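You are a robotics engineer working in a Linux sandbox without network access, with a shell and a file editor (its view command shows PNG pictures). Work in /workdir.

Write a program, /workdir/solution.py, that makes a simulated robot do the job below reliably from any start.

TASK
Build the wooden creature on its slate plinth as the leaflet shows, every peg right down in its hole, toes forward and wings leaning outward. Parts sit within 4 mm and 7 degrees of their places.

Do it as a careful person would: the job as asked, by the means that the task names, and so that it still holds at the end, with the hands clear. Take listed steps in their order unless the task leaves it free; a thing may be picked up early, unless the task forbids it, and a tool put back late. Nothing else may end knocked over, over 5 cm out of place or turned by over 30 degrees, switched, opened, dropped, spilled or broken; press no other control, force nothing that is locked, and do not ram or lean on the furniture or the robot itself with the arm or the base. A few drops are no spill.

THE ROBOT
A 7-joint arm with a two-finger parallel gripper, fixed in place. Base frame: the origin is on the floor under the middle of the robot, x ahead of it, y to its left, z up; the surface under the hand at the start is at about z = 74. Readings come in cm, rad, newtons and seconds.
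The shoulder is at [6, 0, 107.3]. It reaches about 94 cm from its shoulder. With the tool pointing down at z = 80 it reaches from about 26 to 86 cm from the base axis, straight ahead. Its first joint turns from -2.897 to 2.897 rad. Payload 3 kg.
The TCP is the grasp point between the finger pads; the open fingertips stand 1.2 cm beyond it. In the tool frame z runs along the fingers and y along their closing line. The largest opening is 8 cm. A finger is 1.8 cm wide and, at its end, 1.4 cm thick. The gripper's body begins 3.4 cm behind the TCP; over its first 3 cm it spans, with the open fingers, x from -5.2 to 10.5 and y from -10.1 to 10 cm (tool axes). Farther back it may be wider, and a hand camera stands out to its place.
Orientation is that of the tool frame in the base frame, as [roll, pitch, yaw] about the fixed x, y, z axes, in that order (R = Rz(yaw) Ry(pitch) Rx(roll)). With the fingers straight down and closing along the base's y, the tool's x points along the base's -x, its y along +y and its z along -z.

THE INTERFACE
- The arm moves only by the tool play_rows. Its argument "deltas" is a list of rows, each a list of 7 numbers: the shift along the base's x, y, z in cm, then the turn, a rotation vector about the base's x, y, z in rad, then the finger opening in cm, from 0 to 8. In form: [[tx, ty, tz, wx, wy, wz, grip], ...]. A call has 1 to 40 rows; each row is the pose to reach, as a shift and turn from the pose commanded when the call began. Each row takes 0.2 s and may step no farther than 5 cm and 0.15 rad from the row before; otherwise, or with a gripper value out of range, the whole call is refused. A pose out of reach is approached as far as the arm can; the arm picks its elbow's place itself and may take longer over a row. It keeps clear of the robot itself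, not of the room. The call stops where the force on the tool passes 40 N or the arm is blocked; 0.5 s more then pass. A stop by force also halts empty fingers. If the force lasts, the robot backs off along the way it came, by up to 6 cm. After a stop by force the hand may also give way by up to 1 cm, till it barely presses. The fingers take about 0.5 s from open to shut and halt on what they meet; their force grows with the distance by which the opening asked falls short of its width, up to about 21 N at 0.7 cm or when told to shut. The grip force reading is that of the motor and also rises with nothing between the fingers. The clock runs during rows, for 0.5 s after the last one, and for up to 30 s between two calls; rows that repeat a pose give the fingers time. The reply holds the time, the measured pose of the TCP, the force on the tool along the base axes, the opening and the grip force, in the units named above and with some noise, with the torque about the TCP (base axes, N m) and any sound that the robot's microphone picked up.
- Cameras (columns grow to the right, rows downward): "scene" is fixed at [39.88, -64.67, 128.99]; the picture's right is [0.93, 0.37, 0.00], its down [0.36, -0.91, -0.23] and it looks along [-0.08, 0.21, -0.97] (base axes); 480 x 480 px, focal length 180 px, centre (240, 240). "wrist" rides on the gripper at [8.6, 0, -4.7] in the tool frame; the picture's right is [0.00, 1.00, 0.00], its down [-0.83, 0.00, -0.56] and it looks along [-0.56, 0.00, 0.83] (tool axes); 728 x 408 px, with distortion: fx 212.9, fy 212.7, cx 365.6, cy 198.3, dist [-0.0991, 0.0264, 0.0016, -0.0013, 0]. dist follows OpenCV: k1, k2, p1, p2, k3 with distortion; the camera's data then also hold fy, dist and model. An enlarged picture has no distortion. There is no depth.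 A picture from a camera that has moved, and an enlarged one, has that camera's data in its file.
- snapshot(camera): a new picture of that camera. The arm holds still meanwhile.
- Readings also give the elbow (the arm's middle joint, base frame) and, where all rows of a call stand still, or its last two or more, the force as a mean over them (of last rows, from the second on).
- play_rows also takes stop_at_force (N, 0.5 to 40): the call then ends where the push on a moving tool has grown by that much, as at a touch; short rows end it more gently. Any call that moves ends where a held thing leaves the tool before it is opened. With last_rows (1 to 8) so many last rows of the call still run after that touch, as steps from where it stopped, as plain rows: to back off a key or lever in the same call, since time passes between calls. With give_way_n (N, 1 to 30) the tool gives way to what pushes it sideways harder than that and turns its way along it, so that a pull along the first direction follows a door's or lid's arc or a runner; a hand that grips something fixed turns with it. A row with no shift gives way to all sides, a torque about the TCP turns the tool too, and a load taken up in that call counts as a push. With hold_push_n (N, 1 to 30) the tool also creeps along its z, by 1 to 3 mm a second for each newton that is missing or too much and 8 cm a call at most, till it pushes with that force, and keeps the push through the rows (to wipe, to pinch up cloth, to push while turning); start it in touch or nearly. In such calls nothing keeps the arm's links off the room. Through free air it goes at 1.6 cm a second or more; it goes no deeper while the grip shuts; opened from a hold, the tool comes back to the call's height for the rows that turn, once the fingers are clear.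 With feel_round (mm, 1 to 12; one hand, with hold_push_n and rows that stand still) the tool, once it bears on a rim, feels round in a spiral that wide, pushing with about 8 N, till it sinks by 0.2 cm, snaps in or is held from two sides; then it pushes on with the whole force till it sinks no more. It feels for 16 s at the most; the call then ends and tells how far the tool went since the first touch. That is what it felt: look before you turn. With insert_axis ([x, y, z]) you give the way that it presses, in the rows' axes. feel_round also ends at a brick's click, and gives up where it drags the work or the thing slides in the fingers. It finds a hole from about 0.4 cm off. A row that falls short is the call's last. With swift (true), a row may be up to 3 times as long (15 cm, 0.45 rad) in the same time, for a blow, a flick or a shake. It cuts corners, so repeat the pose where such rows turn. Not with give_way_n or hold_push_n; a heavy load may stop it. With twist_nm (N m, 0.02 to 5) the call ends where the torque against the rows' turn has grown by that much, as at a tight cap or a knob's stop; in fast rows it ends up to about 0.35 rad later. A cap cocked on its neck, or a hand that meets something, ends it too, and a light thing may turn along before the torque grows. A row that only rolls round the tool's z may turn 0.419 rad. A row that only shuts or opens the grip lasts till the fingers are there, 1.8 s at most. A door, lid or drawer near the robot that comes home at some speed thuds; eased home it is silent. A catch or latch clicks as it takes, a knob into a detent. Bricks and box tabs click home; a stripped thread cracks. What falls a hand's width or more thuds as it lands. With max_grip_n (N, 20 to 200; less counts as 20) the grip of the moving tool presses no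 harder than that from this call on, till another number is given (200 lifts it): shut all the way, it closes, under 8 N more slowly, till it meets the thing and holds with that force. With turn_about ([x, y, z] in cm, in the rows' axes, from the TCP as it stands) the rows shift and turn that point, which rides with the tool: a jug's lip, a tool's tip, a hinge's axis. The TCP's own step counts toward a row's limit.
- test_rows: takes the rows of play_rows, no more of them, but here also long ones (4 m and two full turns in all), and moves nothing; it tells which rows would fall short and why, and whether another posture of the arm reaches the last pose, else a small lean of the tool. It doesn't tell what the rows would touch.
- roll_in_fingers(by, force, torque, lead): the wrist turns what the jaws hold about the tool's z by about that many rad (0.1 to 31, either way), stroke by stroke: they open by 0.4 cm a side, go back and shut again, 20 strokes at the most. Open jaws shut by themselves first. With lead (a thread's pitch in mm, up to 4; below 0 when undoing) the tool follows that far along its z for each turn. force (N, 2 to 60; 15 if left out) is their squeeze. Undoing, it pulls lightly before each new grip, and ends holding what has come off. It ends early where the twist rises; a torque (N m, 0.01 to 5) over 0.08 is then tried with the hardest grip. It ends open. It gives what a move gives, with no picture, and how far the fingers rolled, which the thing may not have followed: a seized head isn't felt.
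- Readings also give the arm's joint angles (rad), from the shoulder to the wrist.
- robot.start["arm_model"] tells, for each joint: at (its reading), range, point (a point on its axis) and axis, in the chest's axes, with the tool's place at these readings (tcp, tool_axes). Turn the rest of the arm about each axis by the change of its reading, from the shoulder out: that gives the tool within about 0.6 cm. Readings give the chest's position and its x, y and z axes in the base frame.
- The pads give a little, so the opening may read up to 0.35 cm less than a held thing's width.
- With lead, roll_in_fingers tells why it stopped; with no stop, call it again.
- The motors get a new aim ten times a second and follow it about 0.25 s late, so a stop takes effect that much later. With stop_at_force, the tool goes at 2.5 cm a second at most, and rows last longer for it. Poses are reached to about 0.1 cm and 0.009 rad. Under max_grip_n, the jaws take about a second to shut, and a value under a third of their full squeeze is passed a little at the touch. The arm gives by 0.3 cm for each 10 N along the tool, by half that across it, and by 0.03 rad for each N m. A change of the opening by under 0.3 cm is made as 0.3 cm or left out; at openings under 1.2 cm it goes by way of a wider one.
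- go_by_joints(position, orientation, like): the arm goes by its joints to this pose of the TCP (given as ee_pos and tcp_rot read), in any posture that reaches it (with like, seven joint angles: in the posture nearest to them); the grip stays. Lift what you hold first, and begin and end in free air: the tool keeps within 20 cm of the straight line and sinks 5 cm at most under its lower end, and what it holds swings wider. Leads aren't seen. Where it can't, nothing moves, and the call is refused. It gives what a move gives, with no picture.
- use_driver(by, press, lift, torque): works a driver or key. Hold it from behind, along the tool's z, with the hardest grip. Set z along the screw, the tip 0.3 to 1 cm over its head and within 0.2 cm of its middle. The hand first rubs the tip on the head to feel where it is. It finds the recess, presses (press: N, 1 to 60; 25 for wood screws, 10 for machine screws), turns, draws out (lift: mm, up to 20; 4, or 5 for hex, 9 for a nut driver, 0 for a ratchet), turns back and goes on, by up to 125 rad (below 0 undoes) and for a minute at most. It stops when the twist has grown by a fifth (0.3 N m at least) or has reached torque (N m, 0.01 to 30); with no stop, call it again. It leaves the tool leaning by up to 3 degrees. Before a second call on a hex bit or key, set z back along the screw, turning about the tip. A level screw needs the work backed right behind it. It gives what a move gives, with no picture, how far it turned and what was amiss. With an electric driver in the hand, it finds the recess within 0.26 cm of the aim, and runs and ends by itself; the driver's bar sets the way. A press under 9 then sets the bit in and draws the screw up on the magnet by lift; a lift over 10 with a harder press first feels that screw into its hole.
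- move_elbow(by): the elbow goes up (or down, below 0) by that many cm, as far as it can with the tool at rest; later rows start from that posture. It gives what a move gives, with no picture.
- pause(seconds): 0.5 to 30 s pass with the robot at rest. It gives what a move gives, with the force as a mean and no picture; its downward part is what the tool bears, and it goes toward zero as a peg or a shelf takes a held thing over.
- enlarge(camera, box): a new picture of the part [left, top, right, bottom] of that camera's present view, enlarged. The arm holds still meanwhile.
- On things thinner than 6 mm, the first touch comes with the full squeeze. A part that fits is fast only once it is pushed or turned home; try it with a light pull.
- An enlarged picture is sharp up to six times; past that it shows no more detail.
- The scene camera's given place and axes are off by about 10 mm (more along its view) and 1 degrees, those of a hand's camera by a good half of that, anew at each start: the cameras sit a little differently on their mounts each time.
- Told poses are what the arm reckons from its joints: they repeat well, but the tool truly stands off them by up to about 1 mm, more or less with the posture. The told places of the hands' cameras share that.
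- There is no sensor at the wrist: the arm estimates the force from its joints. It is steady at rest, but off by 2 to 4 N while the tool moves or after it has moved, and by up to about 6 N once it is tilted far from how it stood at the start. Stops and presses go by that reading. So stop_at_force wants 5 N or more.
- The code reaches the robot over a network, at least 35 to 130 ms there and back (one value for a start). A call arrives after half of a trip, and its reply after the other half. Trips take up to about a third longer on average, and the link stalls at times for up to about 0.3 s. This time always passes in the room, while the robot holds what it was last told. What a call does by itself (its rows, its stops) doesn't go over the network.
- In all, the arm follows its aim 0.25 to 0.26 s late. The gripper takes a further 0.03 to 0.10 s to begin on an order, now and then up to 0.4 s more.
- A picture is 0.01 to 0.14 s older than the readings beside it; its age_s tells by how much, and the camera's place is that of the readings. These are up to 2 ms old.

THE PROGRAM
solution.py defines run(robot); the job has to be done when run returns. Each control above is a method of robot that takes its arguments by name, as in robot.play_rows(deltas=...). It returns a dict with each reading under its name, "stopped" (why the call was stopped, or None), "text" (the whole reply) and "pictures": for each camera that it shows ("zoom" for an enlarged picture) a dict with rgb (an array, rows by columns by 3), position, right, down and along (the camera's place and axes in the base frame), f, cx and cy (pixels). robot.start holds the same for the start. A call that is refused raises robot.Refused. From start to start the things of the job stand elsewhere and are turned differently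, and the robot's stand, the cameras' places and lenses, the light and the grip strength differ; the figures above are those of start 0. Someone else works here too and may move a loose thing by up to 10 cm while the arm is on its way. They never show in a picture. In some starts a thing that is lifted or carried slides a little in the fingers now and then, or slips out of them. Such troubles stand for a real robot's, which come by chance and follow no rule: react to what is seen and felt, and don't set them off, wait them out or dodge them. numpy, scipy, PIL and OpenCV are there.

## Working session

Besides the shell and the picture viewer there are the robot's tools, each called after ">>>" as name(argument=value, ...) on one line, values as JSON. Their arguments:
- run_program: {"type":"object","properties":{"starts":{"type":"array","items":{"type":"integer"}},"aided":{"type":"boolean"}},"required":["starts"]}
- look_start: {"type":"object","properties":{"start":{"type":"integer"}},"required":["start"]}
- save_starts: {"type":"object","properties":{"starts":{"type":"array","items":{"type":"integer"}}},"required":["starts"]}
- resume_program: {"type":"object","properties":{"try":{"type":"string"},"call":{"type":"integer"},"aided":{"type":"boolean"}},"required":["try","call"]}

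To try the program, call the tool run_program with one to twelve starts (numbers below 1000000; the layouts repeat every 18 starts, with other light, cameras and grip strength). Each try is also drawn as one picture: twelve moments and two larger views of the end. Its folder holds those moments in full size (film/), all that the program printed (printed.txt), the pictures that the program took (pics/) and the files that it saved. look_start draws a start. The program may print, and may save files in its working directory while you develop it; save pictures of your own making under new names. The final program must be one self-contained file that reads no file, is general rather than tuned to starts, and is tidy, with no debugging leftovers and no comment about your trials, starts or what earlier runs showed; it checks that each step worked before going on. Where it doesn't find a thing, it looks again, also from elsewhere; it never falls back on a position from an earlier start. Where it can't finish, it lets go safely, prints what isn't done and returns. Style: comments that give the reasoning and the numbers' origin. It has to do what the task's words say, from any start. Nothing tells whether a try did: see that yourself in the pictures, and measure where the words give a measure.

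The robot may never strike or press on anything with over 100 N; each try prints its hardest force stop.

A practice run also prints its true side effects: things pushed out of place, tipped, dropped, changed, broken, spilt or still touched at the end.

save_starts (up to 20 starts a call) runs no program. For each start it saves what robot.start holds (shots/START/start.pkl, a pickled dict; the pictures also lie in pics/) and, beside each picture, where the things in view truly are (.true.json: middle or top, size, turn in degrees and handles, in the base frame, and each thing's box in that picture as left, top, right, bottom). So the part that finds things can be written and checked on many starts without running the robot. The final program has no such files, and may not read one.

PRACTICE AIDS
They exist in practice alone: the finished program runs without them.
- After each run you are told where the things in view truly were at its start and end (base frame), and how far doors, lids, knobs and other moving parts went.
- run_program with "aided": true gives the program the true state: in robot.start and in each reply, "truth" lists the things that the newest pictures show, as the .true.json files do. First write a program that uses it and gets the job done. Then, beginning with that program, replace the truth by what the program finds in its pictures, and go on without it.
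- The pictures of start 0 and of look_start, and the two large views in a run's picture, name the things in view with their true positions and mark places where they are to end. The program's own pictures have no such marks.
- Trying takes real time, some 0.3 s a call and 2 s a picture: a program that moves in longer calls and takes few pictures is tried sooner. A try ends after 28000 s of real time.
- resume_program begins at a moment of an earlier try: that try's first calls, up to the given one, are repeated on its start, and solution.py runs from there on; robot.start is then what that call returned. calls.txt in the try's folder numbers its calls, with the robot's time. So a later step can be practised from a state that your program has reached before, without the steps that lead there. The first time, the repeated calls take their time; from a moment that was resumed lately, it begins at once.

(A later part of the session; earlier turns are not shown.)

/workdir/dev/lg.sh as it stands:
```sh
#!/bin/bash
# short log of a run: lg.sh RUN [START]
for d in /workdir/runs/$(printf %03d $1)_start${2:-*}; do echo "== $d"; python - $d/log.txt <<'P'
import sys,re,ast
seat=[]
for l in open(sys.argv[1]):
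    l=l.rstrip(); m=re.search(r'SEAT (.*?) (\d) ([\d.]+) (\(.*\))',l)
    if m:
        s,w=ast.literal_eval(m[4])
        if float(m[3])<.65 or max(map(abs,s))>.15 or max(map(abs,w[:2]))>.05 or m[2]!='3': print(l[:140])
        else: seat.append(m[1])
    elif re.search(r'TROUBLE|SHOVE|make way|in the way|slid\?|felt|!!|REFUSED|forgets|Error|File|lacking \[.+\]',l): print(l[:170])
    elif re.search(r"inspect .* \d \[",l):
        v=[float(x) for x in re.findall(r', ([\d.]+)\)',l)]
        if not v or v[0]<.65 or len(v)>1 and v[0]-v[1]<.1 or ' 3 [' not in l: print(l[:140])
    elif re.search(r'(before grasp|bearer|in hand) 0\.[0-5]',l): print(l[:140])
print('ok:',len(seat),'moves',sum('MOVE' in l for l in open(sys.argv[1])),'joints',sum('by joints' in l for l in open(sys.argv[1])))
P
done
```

```bash
cd /workdir && sed -i 's/elif re.search(r.inspect .\* \\d \\\[.,l):/elif re.search(r"inspect .* \\d \\[",l):/' dev/lg.sh && sed -i "s/TROUBLE|slid/TROUBLE|SHOVE|make way|in the way|slid/" dev/lg.sh && dev/lg.sh 37
```

```text
== /workdir/runs/037_start37
[69] make way? right wing [np.float64(inf), np.float64(inf)]
[79] SHOVE right wing [77.6 46.9 76.2] [73.9 49.1 76.2] 0 3.9 [[0.705, 0.225, -0.673, 75.471], [0.707, -0.297, 0.642, 50.043], [-0.055, -0.928, -0.369, 74.986]]
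[105]   in hand 0.24 ([0.02, -0.02, 0.01], [-0.005, -0.004, 0.006]) 2.92
[105]   slid? 0.96 ([-0.19, 0.01, 0.17], [0.042, -0.005, -0.241]) TAKEN
[270]   slid? 0.83 ([0.11, -0.02, 0.04], [0.002, 0.006, 0.017])
[465]   slid? 0.95 ([0.04, 0.02, -0.04], [-0.003, -0.03, 0.001])
[551]   slid? 0.83 ([-0.05, -0.01, -0.2], [-0.003, -0.012, -0.009])
[557]   slid? 0.86 ([-0.03, 0.0, -0.19], [-0.0, -0.014, -0.001])
[564]   slid? 0.84 ([0.01, 0.01, 0.02], [0.004, 0.003, 0.007])
[628]   slid? 0.75 ([-0.0, 0.01, 0.01], [0.003, 0.002, 0.01])
[635]   slid? 0.94 ([-0.21, -0.0, 0.04], [0.004, 0.07, -0.001])
[677]   slid? 0.85 ([0.01, -0.05, -0.03], [-0.003, 0.01, -0.001])
[764]   slid? 0.83 ([-0.01, -0.06, 0.03], [-0.013, 0.029, -0.007])
[807]   slid? 0.9 ([0.01, 0.02, 0.01], [-0.001, -0.002, 0.001])
[884]   slid? 0.81 ([-0.03, 0.01, 0.06], [-0.001, -0.011, -0.001])
[890]   slid? 0.85 ([0.02, 0.01, -0.01], [-0.001, -0.007, 0.002])
[935]   slid? 0.89 ([-0.05, -0.02, 0.05], [-0.02, -0.01, -0.012])
[958] TROUBLE the fingers did not close on the horn as they should
[973]   forgets horn [44.6 32.1 74.8]
[1012]   slid? 0.69 ([0.03, -0.01, 0.08], [0.002, -0.015, 0.008])
[1018]   slid? 0.88 ([-0.03, 0.03, 0.03], [0.001, -0.011, -0.005])
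[1022]   felt ([0.07, 0.08, 0.13], [0.001, 0.001, 0.036]) [ 2.9 -2.4  7.8]
[1023]   slid? 0.91 ([0.05, -0.01, 0.08], [-0.003, -0.04, 0.001]) TAKEN
[1034] SEAT horn 3 0.98 ([-0.14, -0.16, 0.01], [0.008, -0.02, -0.016])
[1055] SEAT horn 3 0.98 ([0.02, 0.33, 0.01], [-0.019, 0.013, -0.031])
ok: 14 moves 22 joints 10
== /workdir/runs/037_start44
[72] make way? horn [np.float64(2.1), np.float64(inf)]
[89] in the way of horn inf p0 w1.5 g0.7 t90/0 cinf/inf head is neck
[117]   slid? 0.88 ([0.01, -0.01, 0.0], [0.001, -0.018, -0.004])
[184]   in hand 0.34 ([-0.02, -0.05, -0.04], [-0.039, -0.005, 0.068]) 2.44
[184]   slid? 0.96 ([-0.14, 0.04, -0.02], [0.008, 0.019, 0.207]) TAKEN
[187]   slid? 0.89 ([-0.01, 0.04, -0.02], [-0.016, -0.004, -0.003])
[214]   slid? 0.9 ([-0.06, -0.05, -0.04], [0.009, -0.002, -0.007])
[307]   slid? 0.85 ([-0.03, 0.02, -0.03], [-0.006, 0.0, -0.005])
[531]   slid? 0.89 ([0.04, -0.0, -0.0], [0.001, 0.004, -0.001])
[537]   slid? 0.83 ([-0.01, -0.01, 0.01], [0.002, -0.019, -0.001])
[579]   slid? 0.83 ([-0.01, -0.03, 0.09], [-0.004, 0.01, -0.002])
[585]   slid? 0.84 ([-0.01, -0.01, 0.02], [-0.006, 0.011, 0.001])
[592]   slid? 0.85 ([0.03, 0.0, -0.04], [0.001, -0.006, 0.002])
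[625]   slid? 0.84 ([-0.07, -0.01, 0.01], [0.008, 0.019, -0.0])
[719]   slid? 0.78 ([0.06, -0.01, -0.08], [-0.005, -0.008, -0.006])
[723]   slid? 0.86 ([-0.02, -0.01, 0.09], [0.004, -0.002, -0.004])
[730]   slid? 0.69 ([0.02, -0.02, 0.13], [-0.001, 0.021, -0.001])
[812]   slid? 0.82 ([-0.03, 0.01, -0.02], [-0.01, 0.023, 0.019])
[941]   slid? 0.67 ([0.15, -0.01, -0.19], [0.004, 0.104, -0.002])
[961] inspect [42.8 58.  74.8] 3 [('horn', 0.2), ('horn', 0.08)]
[961] TROUBLE the horn is not where it was
ok: 16 moves 21 joints 13
== /workdir/runs/037_start52
[78]   slid? 0.88 ([-0.02, -0.05, 0.02], [-0.001, -0.038, -0.003])
[88]   felt ([-0.21, -0.36, -0.07], [0.001, -0.009, -0.004]) [-3.6  0.1  1.7] stopped in row 2: it sank and bears again, or is held from two sides; the commanded pose is 
[211]   felt ([0.25, 0.06, 0.04], [0.001, 0.007, -0.004]) [-3.5 -0.5  2.7] stopped in row 2: the held thing left the tool; the commanded pose is now the measured one
[211] TROUBLE the front leg slipped out of the fingers
[258]   slid? 0.88 ([0.01, -0.0, -0.05], [0.001, 0.021, 0.019])
[431]   slid? 0.89 ([-0.08, -0.04, 0.01], [0.002, 0.004, 0.0])
[440]   slid? 0.89 ([-0.01, -0.01, -0.03], [-0.0, 0.003, 0.001])
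[523]   slid? 0.91 ([0.06, -0.03, 0.76], [0.0, 0.005, -0.001])
[650]   slid? 0.83 ([0.0, -0.02, 0.04], [0.003, 0.011, -0.004])
[652]     !! heard: thud
[652] TROUBLE the arm was stopped on its way (stopped in row 10: the held thing left the tool; the commanded pose is now the measured one)
[695]   slid? 0.83 ([0.04, -0.09, -0.02], [0.001, 0.001, 0.005])
[705]   slid? 0.82 ([-0.01, -0.04, 0.06], [-0.006, 0.0, 0.005])
[789]   slid? 0.87 ([-0.01, 0.0, -0.04], [-0.001, 0.008, 0.002])
[825] TROUBLE the fingers did not close on the right wing as they should
[845]   forgets right wing [ 76.  -23.2  75.6]
  File "solution.py", line 2644, in run
  File "solution.py", line 2584, in run
  File "solution.py", line 2544, in build
  File "solution.py", line 1917, in search
  File "solution.py", line 1844, in examine
  File "solution.py", line 1808, in recognise
  File "solution.py", line 914, in tumbled_guesses
ok: 10 moves 18 joints 4
== /workdir/runs/037_start53
[130]   felt ([0.04, 0.04, 0.03], [0.002, 0.006, -0.001]) [-0.8 -0.8  0.2] stopped in row 2: it sank and bears again, or is held from two sides; the commanded pose is now
[198]   slid? 0.78 ([0.06, 0.01, 0.04], [-0.0, 0.002, 0.011])
[204]   slid? 0.84 ([0.03, -0.01, 0.12], [0.005, 0.092, 0.001])
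[211]   slid? 0.84 ([0.06, -0.0, 0.09], [0.004, 0.091, 0.002])
[473]   slid? 0.91 ([0.04, 0.01, -0.05], [-0.003, 0.007, -0.0])
[576]   slid? 0.9 ([-0.2, -0.0, 0.04], [-0.0, 0.061, 0.01])
[619]     !! heard: thud
[619] TROUBLE the arm was stopped on its way (stopped in row 6: the held thing left the tool; the commanded pose is now the measured one)
[671] TROUBLE the left wing slipped out of the fingers
[769]   in hand 0.58 ([0.16, -0.04, 0.11], [-0.023, 0.03, -0.042]) 4.1
[769]   slid? 0.86 ([-0.01, 0.02, 0.36], [0.018, 0.034, -0.011]) TAKEN
[774]   felt ([0.06, 0.01, 0.03], [-0.017, -0.009, 0.009]) [3.8 1.6 1.2]
[775]   slid? 0.74 ([-0.05, -0.01, -0.04], [0.013, 0.01, 0.005])
[800]   slid? 0.88 ([0.03, 0.01, -0.03], [-0.001, -0.007, 0.004])
[803]   slid? 0.84 ([0.0, 0.0, 0.14], [0.007, 0.013, 0.0])
[810]   slid? 0.87 ([-0.02, -0.02, -0.03], [-0.0, -0.008, -0.003])
[895]   slid? 0.85 ([0.03, -0.04, 0.01], [-0.004, 0.006, -0.017])
[1021]   slid? 0.83 ([-0.03, 0.01, -0.02], [0.002, 0.005, 0.002])
[1048] inspect [49.4 21.2 74.9] 3 [('horn', 0.51), ('horn', 0.52)]
[1052]   before grasp 0.59 ([-0.01, 0.02, 0.02], [0.011, -0.006, 0.001])
[1058]   slid? 0.81 ([0.07, 0.03, -0.09], [-0.005, -0.006, 0.003])
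[1071]   slid? 0.89 ([-0.04, -0.01, -0.05], [0.001, 0.009, -0.003])
ok: 15 moves 23 joints 9
== /workdir/runs/037_start60
[83]   slid? 0.85 ([0.03, 0.04, -0.01], [-0.005, 0.095, 0.002])
[89]   slid? 0.82 ([0.02, -0.02, 0.2], [-0.002, 0.096, -0.005])
[92]   slid? 0.78 ([-0.0, -0.01, -0.07], [-0.001, -0.003, 0.002])
[123]   slid? 0.98 ([-0.04, -0.01, 0.38], [0.003, 0.009, -0.0]) TAKEN
[165]   slid? 0.87 ([0.07, 0.0, 0.01], [0.001, 0.007, -0.008])
[167]     !! heard: thud, thud
[167] TROUBLE the arm was stopped on its way (stopped in row 24: the held thing left the tool; the commanded pose is now the measured one)
[209]   slid? 0.89 ([-0.0, -0.0, 0.02], [0.0, 0.012, -0.008])
[392]   slid? 0.88 ([-0.05, -0.03, -0.06], [-0.0, 0.005, -0.001])
[472]   slid? 0.96 ([0.02, -0.02, -0.1], [0.011, 0.001, -0.001]) TAKEN
[582]   slid? 0.86 ([-0.02, -0.01, 0.01], [-0.001, 0.005, -0.003])
[615]   slid? 0.88 ([0.02, -0.02, 0.01], [-0.003, 0.002, -0.006])
[622]   slid? 0.88 ([-0.01, 0.02, 0.01], [0.002, -0.0, -0.002])
[629]   slid? 0.87 ([0.0, -0.01, -0.01], [0.002, -0.005, -0.0])
[664]   felt ([0.02, 0.14, 0.0], [-0.006, 0.003, 0.002]) [ 0.6 -3.9  7.4]
[698] TROUBLE the fingers did not close on the right wing as they should
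[717]   forgets right wing [77.8 39.3 75.1]
[755]   in hand 0.45 ([-0.02, -0.02, -0.02], [-0.013, 0.001, -0.008]) 1.73
[755]   slid? 0.99 ([0.04, 0.05, -0.12], [0.086, -0.063, -0.109]) TAKEN
[762]   in hand 0.24 ([0.02, 0.03, 0.04], [0.016, 0.006, -0.082]) 1.7
[762]   slid? 1.0 ([-0.02, 0.01, -0.05], [0.073, 0.129, -0.033]) TAKEN
[802]   slid? 0.87 ([0.05, -0.04, 0.03], [-0.009, 0.01, 0.003])
[912] SEAT head 3 0.96 ([0.17, 0.03, 0.0], [0.0, 0.034, -0.001])
[946]   slid? 0.85 ([0.02, -0.04, -0.05], [-0.002, 0.007, -0.005])
[967] inspect [55.8 41.5 74.8] 3 [('horn', 0.48), ('horn', 0.49)]
[967] TROUBLE the horn is not where it was
[1003] inspect [55.8 41.6 74.9] 3 [('horn', 0.49), ('horn', 0.5)]
[1018]   slid? 0.84 ([0.0, 0.0, 0.0], [-0.0, 0.007, -0.004])
[1025]   slid? 0.87 ([-0.05, 0.01, 0.01], [-0.0, -0.005, 0.002])
ok: 14 moves 21 joints 6
== /workdir/runs/037_start67
[79]   slid? 0.77 ([-0.05, 0.01, -0.0], [-0.004, 0.01, -0.001])
[140]   slid? 0.84 ([0.03, -0.02, -0.01], [0.005, 0.015, 0.004])
[389]   slid? 0.83 ([-0.04, 0.0, 0.11], [0.001, 0.016, 0.0])
[392]   slid? 0.83 ([0.01, 0.0, -0.02], [0.0, -0.001, -0.001])
[399]   slid? 0.86 ([-0.01, 0.01, 0.05], [0.005, 0.001, 0.007])
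[444]   slid? 0.86 ([-0.16, 0.01, 0.02], [0.0, 0.066, 0.003])
[473] TROUBLE the arm finds no way in
[575]   slid? 0.87 ([-0.04, -0.02, 0.09], [0.004, 0.01, 0.002])
[582]   slid? 0.82 ([-0.07, 0.0, 0.12], [0.001, -0.007, 0.002])
[589]   slid? 0.9 ([0.01, -0.0, 0.08], [-0.002, -0.031, -0.001])
[625]   slid? 0.87 ([-0.05, -0.05, 0.01], [-0.006, -0.002, 0.027])
[671]   slid? 0.71 ([0.09, 0.06, 0.29], [-0.02, -0.036, 0.0])
[745]   slid? 0.79 ([-0.01, -0.01, -0.03], [0.0, -0.012, 0.002])
[799]   slid? 0.85 ([-0.01, 0.0, 0.02], [0.003, -0.019, -0.001])
[829]   before grasp 0.02 ([0.01, 0.0, 0.0], [0.0, -0.001, -0.0])
[829] TROUBLE the horn is no longer where it was
[844]   forgets horn [78.1 38.2 75.3]
ok: 15 moves 19 joints 6
```

```bash
cd /workdir/dev && cat showcalls.py; cat calls.py; sed -n 90,130p lib.py; python calls.py 37:60 955 968 | cut -c1-150;  python calls.py 37:53 1036 1049 | cut -c1-150; grep -h "inspect.*horn" ../runs/03[237]_start*/log.txt | sed 's/.*inspect//' | awk '{print}' | sort | cut -c1-90
```

```text
# showcalls.py RUN:START call... : montage of the pictures of those calls
from lib import *
L=load_rec(rundir(sys.argv[1])); ims=[]
for k in sys.argv[2:]:
    r=L[int(k)][2]
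    for p in r['pictures'].values():
        im=cv2.imdecode(p['rgb'],1)[...,::-1].copy(); cv2.putText(im,k,(5,25),0,.8,(0,255,255),2); ims.append(im)
sheet(ims,h=310)
# calls.py RUN:START from to
from lib import *
from scipy.spatial.transform import Rotation as Ro
L=load_rec(rundir(sys.argv[1])); last=None
for k,(n,kw,r) in enumerate(L):
    if isinstance(r,str): print(k,n,'REFUSED',r); continue
    if int(sys.argv[2])<=k<=int(sys.argv[3]):
        if n=='play_rows':
            d=np.array(kw['deltas'][-1]); got=np.r_[np.array(r['ee_pos'])-last['ee_pos'],(Ro.from_euler('xyz',r['tcp_rot'])*Ro.from_euler('xyz',last['tcp_rot']).inv()).as_rotvec()]
            print(k,len(kw['deltas']),{a:b for a,b in kw.items() if a!='deltas'} or '',d[:3].round(2),d[3:6],'err',(got-d[:6])[:3].round(2),(got-d[:6])[3:],'F',r['wrist_force'],'op',r['opening'],(r['stopped'] or '')[:30])
            if len(sys.argv)>4: print(r['text'].split('chest axes')[-1][60:])
        else: print(k,n)
    if r.get('ee_pos') is not None: last=r
    print(n,'lacking',[s.name for s in shop.lacking(shop.parts)])
def mockshop(G,k):
    d=pickle.load(open(f'/workdir/dev/lay_{k}.pkl','rb')); W=G['Workshop']; w=W.__new__(W); w.arm=G['Arm'](Mock(k,G)); w.camera=G["Camera"](w.arm); w.parts=[]; w.shaken=False; w.set_board(d['board'])
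    S={s.name:s for s in G['KIT']}; w.parts=[G['Thing'](S[n],T,None if h is None else w.holders[h]) for n,T,h in d['parts']]; return w
def at_call(G,n,call):
    """Builder with the last snapshot before the call and the arm as at the call"""
    d=rundir(n); L=load_rec(d); S=pickle.load(open(d+'/states.pkl','rb')); c=max(k for k in S if k<call); s=S[c]
    R=Replay.__new__(Replay); R.log=L; R.start=start_of(n); R.k=call; R.stop=None
    W=G['Workshop']; w=W.__new__(W); w.arm=G['Arm'](R); w.camera=G["Camera"](w.arm); w.parts=[]; w.shaken=False; w.set_board(s['board']); w.plinth.T=s['plinth']
    w.camera.mount,w.camera.grey,w.camera.told=s['mount'],s['grey'],s['told']; N={x.name:x for x in G['KIT']}; seats=[x for st in G['STEPS'] for x in st]
    w.parts=[G['Thing'](N[p[0]],p[1]) for p in s['parts']]; T=w.things(); b=G['Builder'](w)
    for t,p in zip(w.parts,s['parts']):
        t.into,t.seat=None if p[2] is None else T[p[2]],None if p[3] is None else seats[p[3]]
        b.checked[t] = 3 if p[4] is True else int(p[4])
    if not L: return b
    nm,kw,r=next(x for x in L[call::-1] if not isinstance(x[2],str) and x[2].get('ee_pos') is not None and x[0]!='test_rows')
    w.arm.note(r); w.arm.grip=kw['deltas'][-1][6] if 'deltas' in kw else r['opening']
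    return b

def load_rec(d,first=False):
    L=[]
    for name in glob.glob(d+'/rec.pkl')+sorted(glob.glob(d+'/rec_*.pkl')):
        f=open(name,'rb')
        while True:
            try: x=pickle.load(f)
            except Exception: break
            if isinstance(x,list): return x
            L.append(x)
            if first: return L
    return L
def start_of(n):
    L=load_rec(rundir(n),True)
    return unpack(L[0][2]) if L else pickle.load(open(f"/workdir/shots/{str(n).split(':')[1]}/start.pkl",'rb'))
955 5  [ 8.54 -6.09 -1.71] [-0.056  0.347  0.   ] err [-0.06 -0.02 -0.01] [-0.002  0.002 -0.001] F [0.7, 1.3, -1.5] op 3.14 
956 move_elbow
957 enlarge
958 test_rows
959 16  [ -1.81  39.44 -20.53] [0.001 0.001 0.551] err [ 0.03 -0.03 -0.03] [ 0.001 -0.002 -0.003] F [-0.1, -0.2, -1.8] op 3.14 
960 enlarge
961 test_rows
962 7  [-10.53   0.73   1.74] [ 0.222 -0.268  0.003] err [0.01 0.05 0.01] [-0.002 -0.002  0.002] F [-0.4, 0.2, -1.2] op 3.14 
963 enlarge
964 test_rows
965 7  [ 1.18 10.41 -1.72] [-0.222  0.271 -0.002] err [-0.03 -0.04 -0.04] [-0.005  0.003  0.001] F [0.2, 0.5, -0.5] op 3.14 
966 enlarge
967 test_rows
968 21  [ -0.73 -56.44  25.45] [0. 0. 0.] err [-0.01 -0.05  0.05] [ 0.003 -0.002 -0.   ] F [0.1, 0.9, -1.0] op 3.14 
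1036 move_elbow
1037 test_rows
1038 7  [ -0.03  -0.05 -18.96] [-0.002  0.005 -0.   ] err [-0.02 -0.03  0.04] [0.    0.005 0.   ] F [-1.7, -0.4, 1.4] op 3.11 
1039 enlarge
1040 test_rows
1041 16  [ 0.35  8.66 -1.73] [-0.004 -0.004 -1.571] err [-0.    0.02 -0.02] [-0.003  0.001 -0.001] F [-0.5, -0.4, -0.3] op 3.11 
1042 move_elbow
1043 enlarge
1044 test_rows
1045 9  [9.88 5.91 1.69] [ 0.    -0.003 -0.785] err [-0.04  0.04 -0.  ] [-0.004 -0.001  0.001] F [-1.1, 0.8, 0.1] op 3.11 
1046 move_elbow
1047 enlarge
1048 2  [0. 0. 0.] [0. 0. 0.] err [-0.01  0.    0.  ] [0. 0. 0.] F [-1.1, 0.8, 0.2] op 2.7 
1049 test_rows
 [30.3 42.9 74.7] 3 [('horn', 0.69)]
 [36.4 65.5 74.8] 3 [('horn', 0.74)]
 [41.9 16.8 74.8] 3 [('horn', 0.68)]
 [42.8 58.  74.8] 3 [('horn', 0.2), ('horn', 0.08)]
 [44.5 32.1 74.7] 3 [('horn', 0.74)]
 [45.3 26.8 74.8] 3 [('horn', 0.72)]
 [49.4 21.2 74.9] 3 [('horn', 0.51), ('horn', 0.52)]
 [55.8 41.5 74.8] 3 [('horn', 0.48), ('horn', 0.49)]
 [55.8 41.6 74.9] 3 [('horn', 0.49), ('horn', 0.5)]
 [56.  39.6 75.3] 3 [('horn', 0.85)]
 [69.1 35.3 75.4] 3 [('horn', 0.94)]
 [73.1 35.8 75.3] 3 [('horn', 0.95)]
 [77.8 28.1 75.4] 3 [('horn', 0.94)]
 [78.  38.1 75.3] 3 [('horn', 0.91)]
 [79.5 44.  75.4] 3 [('horn', 0.86)]
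 [79.5 44.  75.4] 3 [('horn', 0.88)]
 [79.5 48.5 75.4] 3 [('horn', 0.85)]
 [79.6 44.1 75.5] 3 [('horn', 0.87)]
 horn 3 [('horn', 0.58)]
 horn 3 [('horn', 0.59)]
 horn 3 [('horn', 0.64)]
 horn 3 [('horn', 0.76)]
 horn 3 [('horn', 0.77)]
 horn 3 [('horn', 0.78)]
 horn 3 [('horn', 0.79)]
 horn 3 [('horn', 0.79)]
 horn 3 [('horn', 0.79)]
 horn 3 [('horn', 0.79)]
 horn 3 [('horn', 0.79)]
 horn 3 [('horn', 0.79)]
 horn 3 [('horn', 0.8)]
 horn 3 [('horn', 0.8)]
 horn 3 [('horn', 0.8)]
 horn 3 [('horn', 0.8)]
 horn 3 [('horn', 0.8)]
 horn 3 [('horn', 0.81)]
 horn 3 [('horn', 0.81)]
 horn 3 [('horn', 0.81)]
 horn 3 [('horn', 0.84)]
 horn 3 [('horn', 0.85)]
 horn 3 [('horn', 0.85)]
 horn 3 [('horn', 0.86)]
 horn 3 [('horn', 0.91)]
 horn 3 [('horn', 0.91)]
 horn 3 [('horn', 0.91)]
 horn 3 [('horn', 0.91)]
 horn 3 [('horn', 0.92)]
 horn 3 [('horn', 0.94)]
 horn 3 [('horn', 0.96)]
```

```bash
cd /workdir && for f in 52:825 60:698 37:958 67:473; do s=${f%:*}; c=${f#*:}; echo "== $f"; grep -n -B12 "^\[$c\] TROUBLE" runs/037_start$s/log.txt | grep -v elbow | cut -c1-200; done; cat dev/src/50_arm.py
```

```text
== 52:825
308-[789]   seen ([0.0, -0.01, 0.07], [-0.001, 0.005, 0.002])
309-[790]   opened 2.38 [-1.7  1.8  2.2]
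310-[800] SEAT left wing 3 0.85 ([0.01, 0.02, 0.04], [-0.026, -0.016, 0.002])
314-[814] inspect [ 75.9 -23.2  75.6] 3 [('right wing', 0.97)]
315-[814]   moved by ([-0.03, -0.02, 0.01], [-0.0, -0.003, -0.002]) [ 75.98 -23.25  75.58]
316-[814] MOVE right wing 13.4 p-1 w6.1 g2.4 t46/45 c0.9/0.6 holder
317-[818]   before grasp 0.99 ([-0.0, 0.04, 0.01], [-0.005, -0.004, 0.01])
318-[824]   at grasp ([0.03, -0.0, 0.05], [0.002, 0.003, 0.002]) [0.7 1.5 0. ]
319-[825]   shut 0.73 6.15 [11.2 -2.3  0.1]
320:[825] TROUBLE the fingers did not close on the right wing as they should
== 60:698
264-[665]   in hand 0.98 ([-0.01, -0.01, -0.02], [-0.002, -0.002, -0.004]) 0.58
265-[665]   seen ([0.05, 0.16, 0.01], [-0.002, 0.001, 0.004])
266-[666]   opened 2.37 [ 0.1 -0.3 -0.7]
267-[676] SEAT left wing 3 0.88 ([0.03, 0.04, 0.05], [-0.028, -0.013, 0.001])
270-[687] inspect [77.8 39.3 75.2] 3 [('right wing', 0.94)]
271-[687]   moved by ([-0.03, 0.02, -0.0], [-0.003, 0.006, 0.002]) [77.82 39.27 75.14]
272-[687] MOVE right wing 12.4 p-1 w3.3 g2.3 t35/34 c0.7/0.4 table
273-[691]   before grasp 0.96 ([-0.01, -0.01, 0.02], [0.002, 0.002, 0.0])
274-[697]   at grasp ([0.07, 0.01, -0.05], [-0.003, 0.003, -0.001]) [-0.5  1.  -0.9]
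275-[698]   shut 0.0 3.31 [-0.7  0.3  0.8]
276:[698] TROUBLE the fingers did not close on the right wing as they should
== 37:958
375-[932]     by joints
376-[933]     bend 0
377-[935]   in hand 0.89 ([-0.03, -0.01, -0.02], [-0.005, -0.003, -0.01]) 4.78
378-[935]   slid? 0.89 ([-0.05, -0.02, 0.05], [-0.02, -0.01, -0.012]) 
379-[936]   laid ([-0.01, 0.1, 0.02], [-0.005, -0.002, -0.002]) [ 1.1 -2.4  2.3] 
380-[937]   opened 6.49 [ 1.6 -2.3 -0.5]
381-[947] inspect [44.5 32.1 74.7] 3 [('horn', 0.74)]
382-[947]   moved by ([-0.04, 0.04, -0.02], [-0.006, 0.002, -0.015]) [44.55 32.1  74.77]
383-[947] MOVE horn 11.2 p-1 w1.1 g2.1 t46/44 c0.6/0.7 holder
384-[951]   before grasp 0.64 ([0.0, -0.01, -0.01], [-0.001, -0.001, -0.0])
385-[957]   at grasp ([0.0, 0.01, 0.03], [-0.001, -0.002, 0.001]) [-0.2  0.1  0.8]
386-[958]   shut 0.0 1.15 [-0.2 -0.8  0.4]
387:[958] TROUBLE the fingers did not close on the horn as they should
== 67:473
171-[444]   seen ([0.01, -0.02, 0.06], [0.003, 0.005, 0.001])
172-[445]   opened 2.63 [-2.1 -0.7  1.5]
175-[459] SEAT neck 3 0.92 ([-0.03, 0.02, 0.0], [-0.006, 0.001, -0.005])
178-[470] inspect [ 71.3 -24.5  75.7] 3 [('left wing', 0.97), ('right wing', 0.42)]
179-[470]   moved by ([-0.01, -0.04, 0.01], [-0.019, 0.004, 0.004]) [ 71.27 -24.53  75.69]
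180-[470] MOVE left wing 12.6 p-1 w4.3 g0.9 t36/48 c1.3/1.4 holder
181-[471]     by way out
182-[472]     by joints
183:[473] TROUBLE the arm finds no way in
# ---------------------------------------------------------------------------- moving the arm

DOWN = np.diag([-1.0, 1.0, -1.0])       # fingers down; the wrist camera is on the robot's side and looks outward


def radial(point):
    return np.arctan2(point[1], point[0] - Kinematics.SHOULDER[0])


def glide(A, B, extra=0):
    """The straight way between two poses, as a function of its share; extra adds full turns of the wrist."""
    swing = turn_onto(A[:3, 2], B[:3, 2])
    roll = turn_vector(A[:3, :3].T @ swing.T @ B[:3, :3])[2]
    roll -= 2 * np.pi * np.sign(roll) * extra
    swing = turn_vector(swing)

    def way(t):
        return pose(A[:3, 3] + t * (B[:3, 3] - A[:3, 3]), turn(t * swing) @ A[:3, :3] @ turn(t * roll * EZ))
    way.length, way.angle = apart(A, B)[0], np.hypot(np.linalg.norm(swing), roll)
    return way


def chain(poses):
    return [glide(A, B) for A, B in zip(poses, poses[1:])]


def stepped(ways, length, angle, eased=False):
    """Poses along the ways, no farther apart than length and angle."""
    poses = []
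    for way in ways:
        n = int(np.ceil(max(way.length / length, way.angle / angle) * (1.25 if eased else 1)))
        t = np.arange(1, n + 1) / max(n, 1)
        poses += map(way, t - np.sin(2 * np.pi * t) / (8 * np.pi) if eased else t)
        poses += [way(1)] * (eased and n > 0)       # the arm lags, so it would cut the corner without this
    return poses


class Arm:
    def __init__(self, robot):
        self.robot, self.kinematics = robot, Kinematics(robot.start)
        self.grip = min(robot.start["opening"], 8)
        self.load = None        # what is held: a Thing whose pose is in the tool frame
        self.note(robot.start)

    def note(self, reply):
        self.T = pose(reply["ee_pos"], Rotation.from_euler("xyz", reply["tcp_rot"]).as_matrix())
        self.q, self.force = np.array(reply["joint angles"]), np.array(reply["wrist_force"])
        self.opening, self.stopped = reply["opening"], reply["stopped"]

    def rows(self, poses):
        """Rows count from the measured pose, so that each call makes up for what the last fell short by."""
        return [[*map(float, P[:3, 3] - self.T[:3, 3]), *map(float, turn_vector(P[:3, :3] @ self.T[:3, :3].T)),
                 float(self.grip)] for P in poses]

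    def play(self, poses, **options):
        """Goes through the poses; tells whether it got to the end without a stop."""
        while poses:
            count = next((k for k, P in enumerate(poses) if k == 40 or apart(P, self.T)[1] > 2.8), len(poses))
            self.note(self.robot.play_rows(deltas=self.rows(poses[:count]), **options))
            if self.stopped or apart(self.T, poses[count - 1])[0] > 1:
                return False
            poses = poses[count:]
        return True

    def move(self, T, step=2.0, **options):
        return self.play(stepped([glide(self.T, T)], step, 0.1) or [T], **options)

    def settle(self, T, point=(0, 0, 0)):
        """Brings a point of the tool to where T puts it. The joints stick within about 0.5 mm of their aim."""
        force = self.force
        for _ in range(4):
            miss = carry(T, point) - carry(self.T, point)
            if np.linalg.norm(self.force - force) > 5:      # something is in the way
                return
            if apart(self.T, T)[1] > 0.012:
                self.move(T)
            elif np.linalg.norm(miss) > 0.04:
                self.move(shifted(self.T, 0.75 * miss))

        self.grip = np.clip(opening, 0, 8)
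        self.play([self.T] * 2)

    def room(self, poses, heights):
        room = heights.gripper_room(poses, self.opening if self.load else max(self.grip, self.opening))
        if self.load:
            room = np.minimum(room, heights.room(poses, carry(self.load.T, self.load.shape.skin(0.4))))
        return room

    def follow(self, q, ways):
        """The postures that the arm will pass through on the ways; None if it gets stuck."""
        postures = [q]
        for P in stepped(ways, 4, 0.25):
            (q,), (there,) = self.kinematics.solve(P[None], q[None], 6)
            if not there:
                return None
            postures.append(q)
        return np.array(postures)

    def passable(self, ways, heights):
        postures = self.follow(self.q, ways)
        return postures is not None and np.isfinite(self.kinematics.strain(postures, heights).max())

    def plan_way(self, goal, heights, then, extra):
        """Up, across and down, no higher than needed. Gives a cost, the three ways, and whether to raise the elbow."""
        start, kinematics = self.T, self.kinematics
        ends = np.clip(self.room([start, goal], heights).min(), 0.5, 1.5)
        hanging = np.vstack([HAND.corners, FINGER.corners] + [carry(load.T, load.shape.corners) for load in [self.load] if load])
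        onward = chain([goal, *then])
        for rise in (0, 2, 4, 6, 8, 10, 13, 16, 19, 22, 26, 30):
            z = min(start[2, 3], goal[2, 3]) + rise
            corners = [shifted(T, EZ * max(0, z - T[2, 3])) for T in (start, goal)]
            ways = [glide(start, corners[0]), glide(*corners, extra), glide(corners[1], goal)]
            # A long way leads above all loose parts (7 cm), for one may have been moved since it was seen.
            if ways[1].length > 15 and min(carry(T, hanging)[:, 2].min() for T in corners) < MAT + 7.5:
                continue
            if self.room([corners[0]] + stepped(ways[1:2], 1.5, 0.1), heights).min() < (1.5 if rise else ends):
                continue
            up = self.follow(self.q, ways[:1])
            across = None if up is None or ways[1].angle > 5.8 else self.follow(up[-1], ways[1:2])
            if across is None:
                return None
            if not np.isfinite(kinematics.strain(across, heights).max()):
                continue
            # The elbow drifts aside as the arm moves about. Raised, it is where the planning takes it to be.
            (raised,), (fine,) = kinematics.solve(corners[1][None], across[-1:], 16, elbow_up=True)
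            options = []
            for q, effort in [(across[-1], 0.3 * abs(raised[2] - across[-1, 2])), (raised, 0.06)][:1 + fine]:
                down = self.follow(q, ways[2:] + onward)
                if down is not None:
                    strains = kinematics.strain(np.vstack([(q + across[-1]) / 2, down]), heights)
                    options.append(((strains.max() + strains[-1]) / 2 + effort + 0.2 * ways[1].angle, ways, q is raised))
            return min(options, key=lambda option: option[0], default=None)
        return None

    def in_reach(self, poses):
        """The robot's own verdict."""
        poses = poses[::-1][::len(poses) // 38 + 1][::-1]
        return not poses or "fall short" not in self.robot.test_rows(deltas=self.rows(poses))["text"]

    def run_along(self, ways, onward=()):
        if not self.in_reach(stepped([*ways, *onward], 8, 0.4)):
            return False
        if not self.play(stepped(ways, 3.0 if self.load else 4.5, 0.14, eased=True)):
            raise Trouble(f"the arm was stopped on its way ({self.stopped})")
        return True

    def go_by_rows(self, goal, heights, then=()):
        """Tries the wrist's turn both ways round; then are poses that have to be in reach afterwards."""
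        options = []
        for extra in (0, 1):
            if not options or options[0][0] > 1.5:
                options += filter(None, [self.plan_way(goal, heights, then, extra)])
        cost, ways, raise_elbow = min(options, key=lambda option: option[0], default=(np.inf, None, None))
        if not np.isfinite(cost):
            return False
        onward = chain([goal, *then])
        if not raise_elbow:
            return self.run_along(ways, onward)
        if not self.run_along(ways[:2]):
            return False
        before = self.q, self.T  # DEV
        self.note(self.robot.move_elbow(by=30))
        log("    elbow", np.round([before[0][2], self.q[2], self.kinematics.solve(self.T[None], before[0][None], 16, True)[0][0, 2]], 2), np.round(apart(before[1], self.T), 2), self.stopped or "")  # DEV
        return self.passable(ways[2:] + onward, heights) and self.run_along(ways[2:], onward)

    def way_out(self, T, q, heights):
        """Small steps from a cramped or far-flung pose to one high above the things, with the fingers down.

        Of all ways to go on, the ten most promising are kept. Gives the poses, and the posture at their end.
        """
        def steps(T, room):
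            inward, upright = -level(radial(T[:3, 3])), turn_vector(turn_onto(T[:3, 2], -EZ))
            aside, upright = np.cross(EZ, inward), turn(upright * 0.12 / max(np.linalg.norm(upright), 0.12))
            # While the fingers are still among things, there is but one safe way.
            ways = (EZ, -T[:3, 2], inward, inward + EZ, aside, -aside, 0 * EZ) if room else [EZ if self.load else -T[:3, 2]]
            return [pose(T[:3, 3] + 2 * unit(way), R @ T[:3, :3]) for R in (np.eye(3), upright) for way in ways]

        paths, postures, rooms, seen = [[T]], q[None], self.room([T], heights), set()
        for _ in range(60):
            parent, poses = map(np.array, zip(*[(k, step) for k, path in enumerate(paths) for step in steps(path[-1], rooms[k])]))
            postures, there = self.kinematics.solve(poses, postures[parent], 6)
            rooms, before = self.room(poses, heights), rooms[parent]
            left = (np.maximum(110 - poses[:, 2, 3], 0) + 10 * np.maximum(np.arccos(np.clip(-poses[:, 2, 2], -1, 1)) - 0.6, 0)
                    + np.maximum(np.linalg.norm(poses[:, :2, 3] - Kinematics.SHOULDER[:2], axis=1) - 60, 0))
            costs = left + 2 * self.kinematics.strain(postures, heights) + 4 * np.maximum(1.5 - rooms, 0)
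            kept = []
            for k in np.argsort(costs):
                place = tuple(np.round(poses[k, :3, 2:] * (15, 1)).ravel())
                if there[k] and costs[k] < np.inf and rooms[k] >= min(before[k], 0.5) and place not in seen and len(kept) < 10:
                    kept.append(k)
                    seen.add(place)
            if not kept:
                break
            paths, postures, rooms = [paths[parent[k]] + [poses[k]] for k in kept], postures[kept], rooms[kept]
            if left[kept[0]] == 0:
                return paths[0], postures[0]
        raise Trouble("the arm finds no way")

    def go_up(self, heights):
        if not self.play(self.way_out(self.T, self.q, heights)[0]):
            raise Trouble(f"the arm was stopped on its way up ({self.stopped})")

    def go_by_joints(self, posture, T=None):
        """This may stray 20 cm sideways and 5 cm down, so it is done high up only."""
        if T is None:
            T = pose(*(values[0] for values in self.kinematics.forward(posture[None])[:2]))
        try:
            self.note(self.robot.go_by_joints(position=T[:3, 3].tolist(), like=posture.tolist(),
                                              orientation=Rotation.from_matrix(T[:3, :3]).as_euler("xyz").tolist()))
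        except self.robot.Refused:
            return False
        if self.stopped:
            raise Trouble(f"the arm was stopped as it changed its posture ({self.stopped})")
        return True

    def way_in(self, way, heights, then):
        """The way, if the arm can follow it. It may be bent aside, to lead the wrist round its stretched posture."""
        axis, shares = level(radial(way[-1][:3, 3])), np.sin(np.linspace(0, 1.2, len(way)).clip(0, 1) * np.pi)
        for bend in (0, 0.3, -0.3, 0.6, -0.6):
            bent = [self.T] + [turned_about(T, turn(bend * share * axis), T[:3, 3]) for T, share in zip(way, shares)]
            if (np.all(self.room(bent[1:], heights) >= np.minimum(self.room(way, heights), 1.5))
                    and self.passable(chain([*bent, *then]), heights)):
                log("    bend", bend)  # DEV
                return stepped(chain(bent), 2.5, 0.13)
        raise Trouble("the arm finds no way in")

    def travel(self, goal, heights, then=()):
        """Goes to the goal, if need be by way of a place high above the things and a change of posture there."""
        if self.go_by_rows(goal, heights, then):
            return
        log("    by way out")  # DEV
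        way, posture = self.way_out(goal, self.kinematics.reach([goal], heights)[0][0], heights)
        self.go_up(heights)
        if self.go_by_rows(goal, heights, then):
            return
        way = way[::-1]
        if not self.go_by_rows(way[0], heights, [*way[1:], *then]):
            log("    by joints")  # DEV
            # With the upper arm upright and the hand 35 cm over the table, the shoulder can unwind without a swing.
            upright = [q * (1, 0, 1, 0, 0, 0, 1) + (0, 0, 0, 1.9, 0, 1.1, 0) for q in (self.q, posture)]
            if not (self.go_by_joints(posture, way[0]) or all(map(self.go_by_joints, upright)) and self.go_by_joints(posture, way[0])):
                raise Trouble("the arm can't change its posture")
        if not self.play(self.way_in(way, heights, then)):
            raise Trouble(f"the arm was stopped on its way ({self.stopped})")

    def blockers(self):
        return [Thing(PALM, self.T)] + [Thing(FINGER, self.T @ F) for F in finger_poses(self.opening)]


class Camera:
    """The wrist camera, with its true mount and its colour balance."""

    def __init__(self, arm):
        self.arm, self.lens = arm, arm.robot.start["pictures"]["wrist"]
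        self.told = inverse(arm.T) @ View(self.lens).told
        self.mount, self.grey = np.eye(4), np.full(3, 130.0)

    def shoot(self, target, field):
        """An enlarged picture of field cm to all sides of the target."""
        lens, (height, width) = self.lens, self.lens["rgb"].shape[:2]
        x, y, depth = carry(inverse(self.arm.T @ self.told @ self.mount), target)
        off = np.array([x, y]) / depth
        off *= 1 + lens["dist"][0] * (off @ off) + lens["dist"][1] * (off @ off) ** 2
        half = np.clip(lens["f"] * field / depth, height / 12, height / 2) * np.array([width / height, 1])
        centre = np.clip(lens["f"] * off + (lens["cx"], lens["cy"]), half, (width, height) - half)
        reply = self.arm.robot.enlarge(camera="wrist", box=np.r_[centre - half, centre + half].round(1).tolist())
        return View(reply["pictures"]["zoom"], self.mount, self.grey, self.arm.blockers())

    def stand(self, target, sight, distance, R):
        """The tool's pose, turned as R, from which the camera sees the target along sight."""
        return pose(target - distance * sight - R @ (self.told @ self.mount)[:3, 3], R)

    def look(self, target, sight, distance, field, heights, turns=None):
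        """Sees the target along sight, with as little turning as may be; None if it can't be done."""
        if turns is None:
            turns = [self.arm.T[:3, :3]] + [turn((radial(target) + yaw) * EZ) @ turn(pitch * EY) @ DOWN
                                            for yaw in np.arange(-3, 5) * np.pi / 4 for pitch in (0, -0.35, 0.35)]
        seen = [sight @ R @ self.told[:3, :3] for R in turns]
        # The fingers fill the lower third of the picture.
        stands = [self.stand(target, sight, distance + more, R) for R, (x, y, z) in zip(turns, seen)
                  if abs(x) < 0.8 * z and -0.62 * z < y < 0.05 * z for more in (0, 4)]
        stands = [T for T, room in zip(stands, self.arm.room(stands, heights) if stands else ()) if room >= 1.5]
        if not stands:
            return None
        costs = self.arm.kinematics.reach(stands, heights)[1] + [
            0.8 * apart(T, self.arm.T)[1] + 0.1 * np.linalg.norm((T @ self.told)[:3, 3] - target) for T in stands]
        for k in np.argsort(costs)[:3]:
            try:
                if np.isfinite(costs[k]):
                    self.arm.travel(stands[k], heights)
                    return self.shoot(target, field)
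            except Trouble:
                pass
        return None


def slanting(azimuth, tilt):
    """A line of sight that leans from straight down toward the azimuth."""
    return np.sin(tilt) * level(azimuth) - np.cos(tilt) * EZ
```

```bash
cd /workdir/dev && python showcalls.py 37:60 960 963 966 && mv t.png t1.png && python showcalls.py 37:53 1039 1043 1047 && python -c "
import cv2,numpy as np
a,b=cv2.imread('t1.png'),cv2.imread('t.png'); cv2.imwrite('t.png',np.vstack([a,b]))"; grep -h "MOVE horn\|inspect.*horn" ../runs/037_start37/log.txt; grep "MOVE horn" ../runs/03[237]_start*/log.txt | cut -c9-120
```

```text
[871] inspect [45.3 26.8 74.8] 3 [('horn', 0.72)]
[871] MOVE horn 5.7 p0 w1.5 g0.9 t8/83 c0.4/1.9 head
[915] inspect [79.5 48.5 75.4] 3 [('horn', 0.85)]
[915] MOVE horn 17.7 p-1 w4.8 g1.3 t34/33 c2.2/0.4 table
[947] inspect [44.5 32.1 74.7] 3 [('horn', 0.74)]
[947] MOVE horn 11.2 p-1 w1.1 g2.1 t46/44 c0.6/0.7 holder
[1000] inspect [41.9 16.8 74.8] 3 [('horn', 0.68)]
[1000] MOVE horn 8.2 p0 w1.5 g2.0 t52/37 c2.4/1.3 head
032_start28/log.txt:[62] MOVE horn 10.0 p-1 w4.8 g0.9 t11/7 c0.4/0.2 table
032_start28/log.txt:[867] MOVE horn 5.9 p0 w1.5 g1.1 t9/85 c0.4/1.9 head
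032_start28/log.txt:[921] MOVE horn 5.4 p0 w1.5 g0.9 t14/73 c0.6/1.5 head
032_start32/log.txt:[848] MOVE horn 5.7 p0 w1.5 g1.3 t46/28 c1.3/0.6 head
032_start32/log.txt:[908] MOVE horn 10.3 p-1 w4.8 g0.9 t23/24 c0.5/0.5 table
032_start32/log.txt:[940] MOVE horn 6.1 p0 w1.5 g1.0 t15/74 c1.2/1.5 head
032_start32/log.txt:[986] MOVE horn 10.3 p-1 w4.8 g1.0 t0/4 c0.4/0.4 table
032_start32/log.txt:[1021] MOVE horn 6.5 p0 w1.5 g1.0 t15/76 c1.2/1.8 head
032_start35/log.txt:[997] MOVE horn 5.8 p0 w1.5 g1.1 t10/83 c0.4/1.8 head
032_start35/log.txt:[1044] MOVE horn 8.2 p0 w1.5 g1.4 t8/91 c1.0/3.3 head
032_start35/log.txt:[1102] MOVE horn 8.0 p0 w1.5 g2.0 t52/37 c2.3/1.3 head
032_start42/log.txt:[904] MOVE horn 7.3 p0 w1.5 g1.1 t14/91 c1.2/2.5 head
032_start42/log.txt:[949] MOVE horn 5.3 p0 w1.5 g0.9 t15/73 c0.5/1.4 head
033_start40/log.txt:[835] MOVE horn 5.5 p0 w1.5 g1.2 t17/76 c0.5/1.3 head
033_start40/log.txt:[887] MOVE horn 5.4 p0 w1.5 g1.0 t15/73 c0.5/1.5 head
033_start41/log.txt:[952] MOVE horn 10.4 p-1 w4.8 g0.9 t12/15 c0.6/0.4 table
033_start41/log.txt:[988] MOVE horn 5.3 p0 w1.5 g1.0 t22/69 c0.5/1.3 head
033_start41/log.txt:[1035] MOVE horn 5.5 p0 w1.5 g1.0 t16/74 c0.5/1.4 head
033_start44/log.txt:[899] MOVE horn inf p0 w1.5 g0.7 t90/0 cinf/inf head
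033_start44/log.txt:[946] MOVE horn inf p0 w1.5 g0.7 t90/0 cinf/inf head
033_start44/log.txt:[999] MOVE horn inf p0 w1.5 g0.7 t90/0 cinf/inf head
033_start44/log.txt:[1050] MOVE horn inf p0 w1.5 g0.7 t90/0 cinf/inf head
033_start44/log.txt:[1103] MOVE horn inf p0 w1.5 g0.7 t90/0 cinf/inf head
033_start44/log.txt:[1158] MOVE horn inf p0 w1.5 g0.7 t90/0 cinf/inf head
033_start44/log.txt:[1213] MOVE horn inf p0 w1.5 g0.7 t90/0 cinf/inf head
033_start44/log.txt:[1266] MOVE horn inf p0 w1.5 g0.7 t90/0 cinf/inf head
033_start44/log.txt:[1319] MOVE horn inf p0 w1.5 g0.7 t90/0 cinf/inf head
033_start44/log.txt:[1374] MOVE horn inf p0 w1.5 g0.7 t90/0 cinf/inf head
033_start44/log.txt:[1425] MOVE horn inf p0 w1.5 g0.7 t90/0 cinf/inf head
033_start44/log.txt:[1478] MOVE horn inf p0 w1.5 g0.7 t90/0 cinf/inf head
033_start44/log.txt:[1531] MOVE horn inf p0 w1.5 g0.7 t90/0 cinf/inf head
037_start37/log.txt:[871] MOVE horn 5.7 p0 w1.5 g0.9 t8/83 c0.4/1.9 head
037_start37/log.txt:[915] MOVE horn 17.7 p-1 w4.8 g1.3 t34/33 c2.2/0.4 table
037_start37/log.txt:[947] MOVE horn 11.2 p-1 w1.1 g2.1 t46/44 c0.6/0.7 holder
037_start37/log.txt:[1000] MOVE horn 8.2 p0 w1.5 g2.0 t52/37 c2.4/1.3 head
037_start44/log.txt:[137] MOVE horn 11.0 p-1 w4.8 g1.4 t23/25 c0.8/0.5 table
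037_start44/log.txt:[920] MOVE horn 5.6 p0 w1.5 g1.0 t15/75 c0.5/1.6 head
037_start44/log.txt:[1010] MOVE horn 5.9 p0 w1.5 g1.1 t9/83 c0.4/1.9 head
037_start53/log.txt:[1001] MOVE horn 5.8 p0 w1.5 g1.1 t10/84 c0.4/1.8 head
037_start53/log.txt:[1048] MOVE horn 6.8 p0 w1.5 g1.4 t10/91 c0.8/2.2 head
037_start60/log.txt:[925] MOVE horn 5.8 p0 w1.5 g1.1 t10/84 c0.4/1.8 head
037_start60/log.txt:[1003] MOVE horn 6.4 p0 w1.5 g1.1 t7/92 c0.4/2.3 head
037_start67/log.txt:[775] MOVE horn 5.2 p0 w1.5 g0.9 t24/66 c0.6/1.2 head
037_start67/log.txt:[822] MOVE horn 6.4 p0 w1.5 g1.1 t11/84 c0.8/2.0 head
037_start67/log.txt:[868] MOVE horn 6.1 p0 w1.5 g0.9 t6/91 c0.4/2.3 head
```

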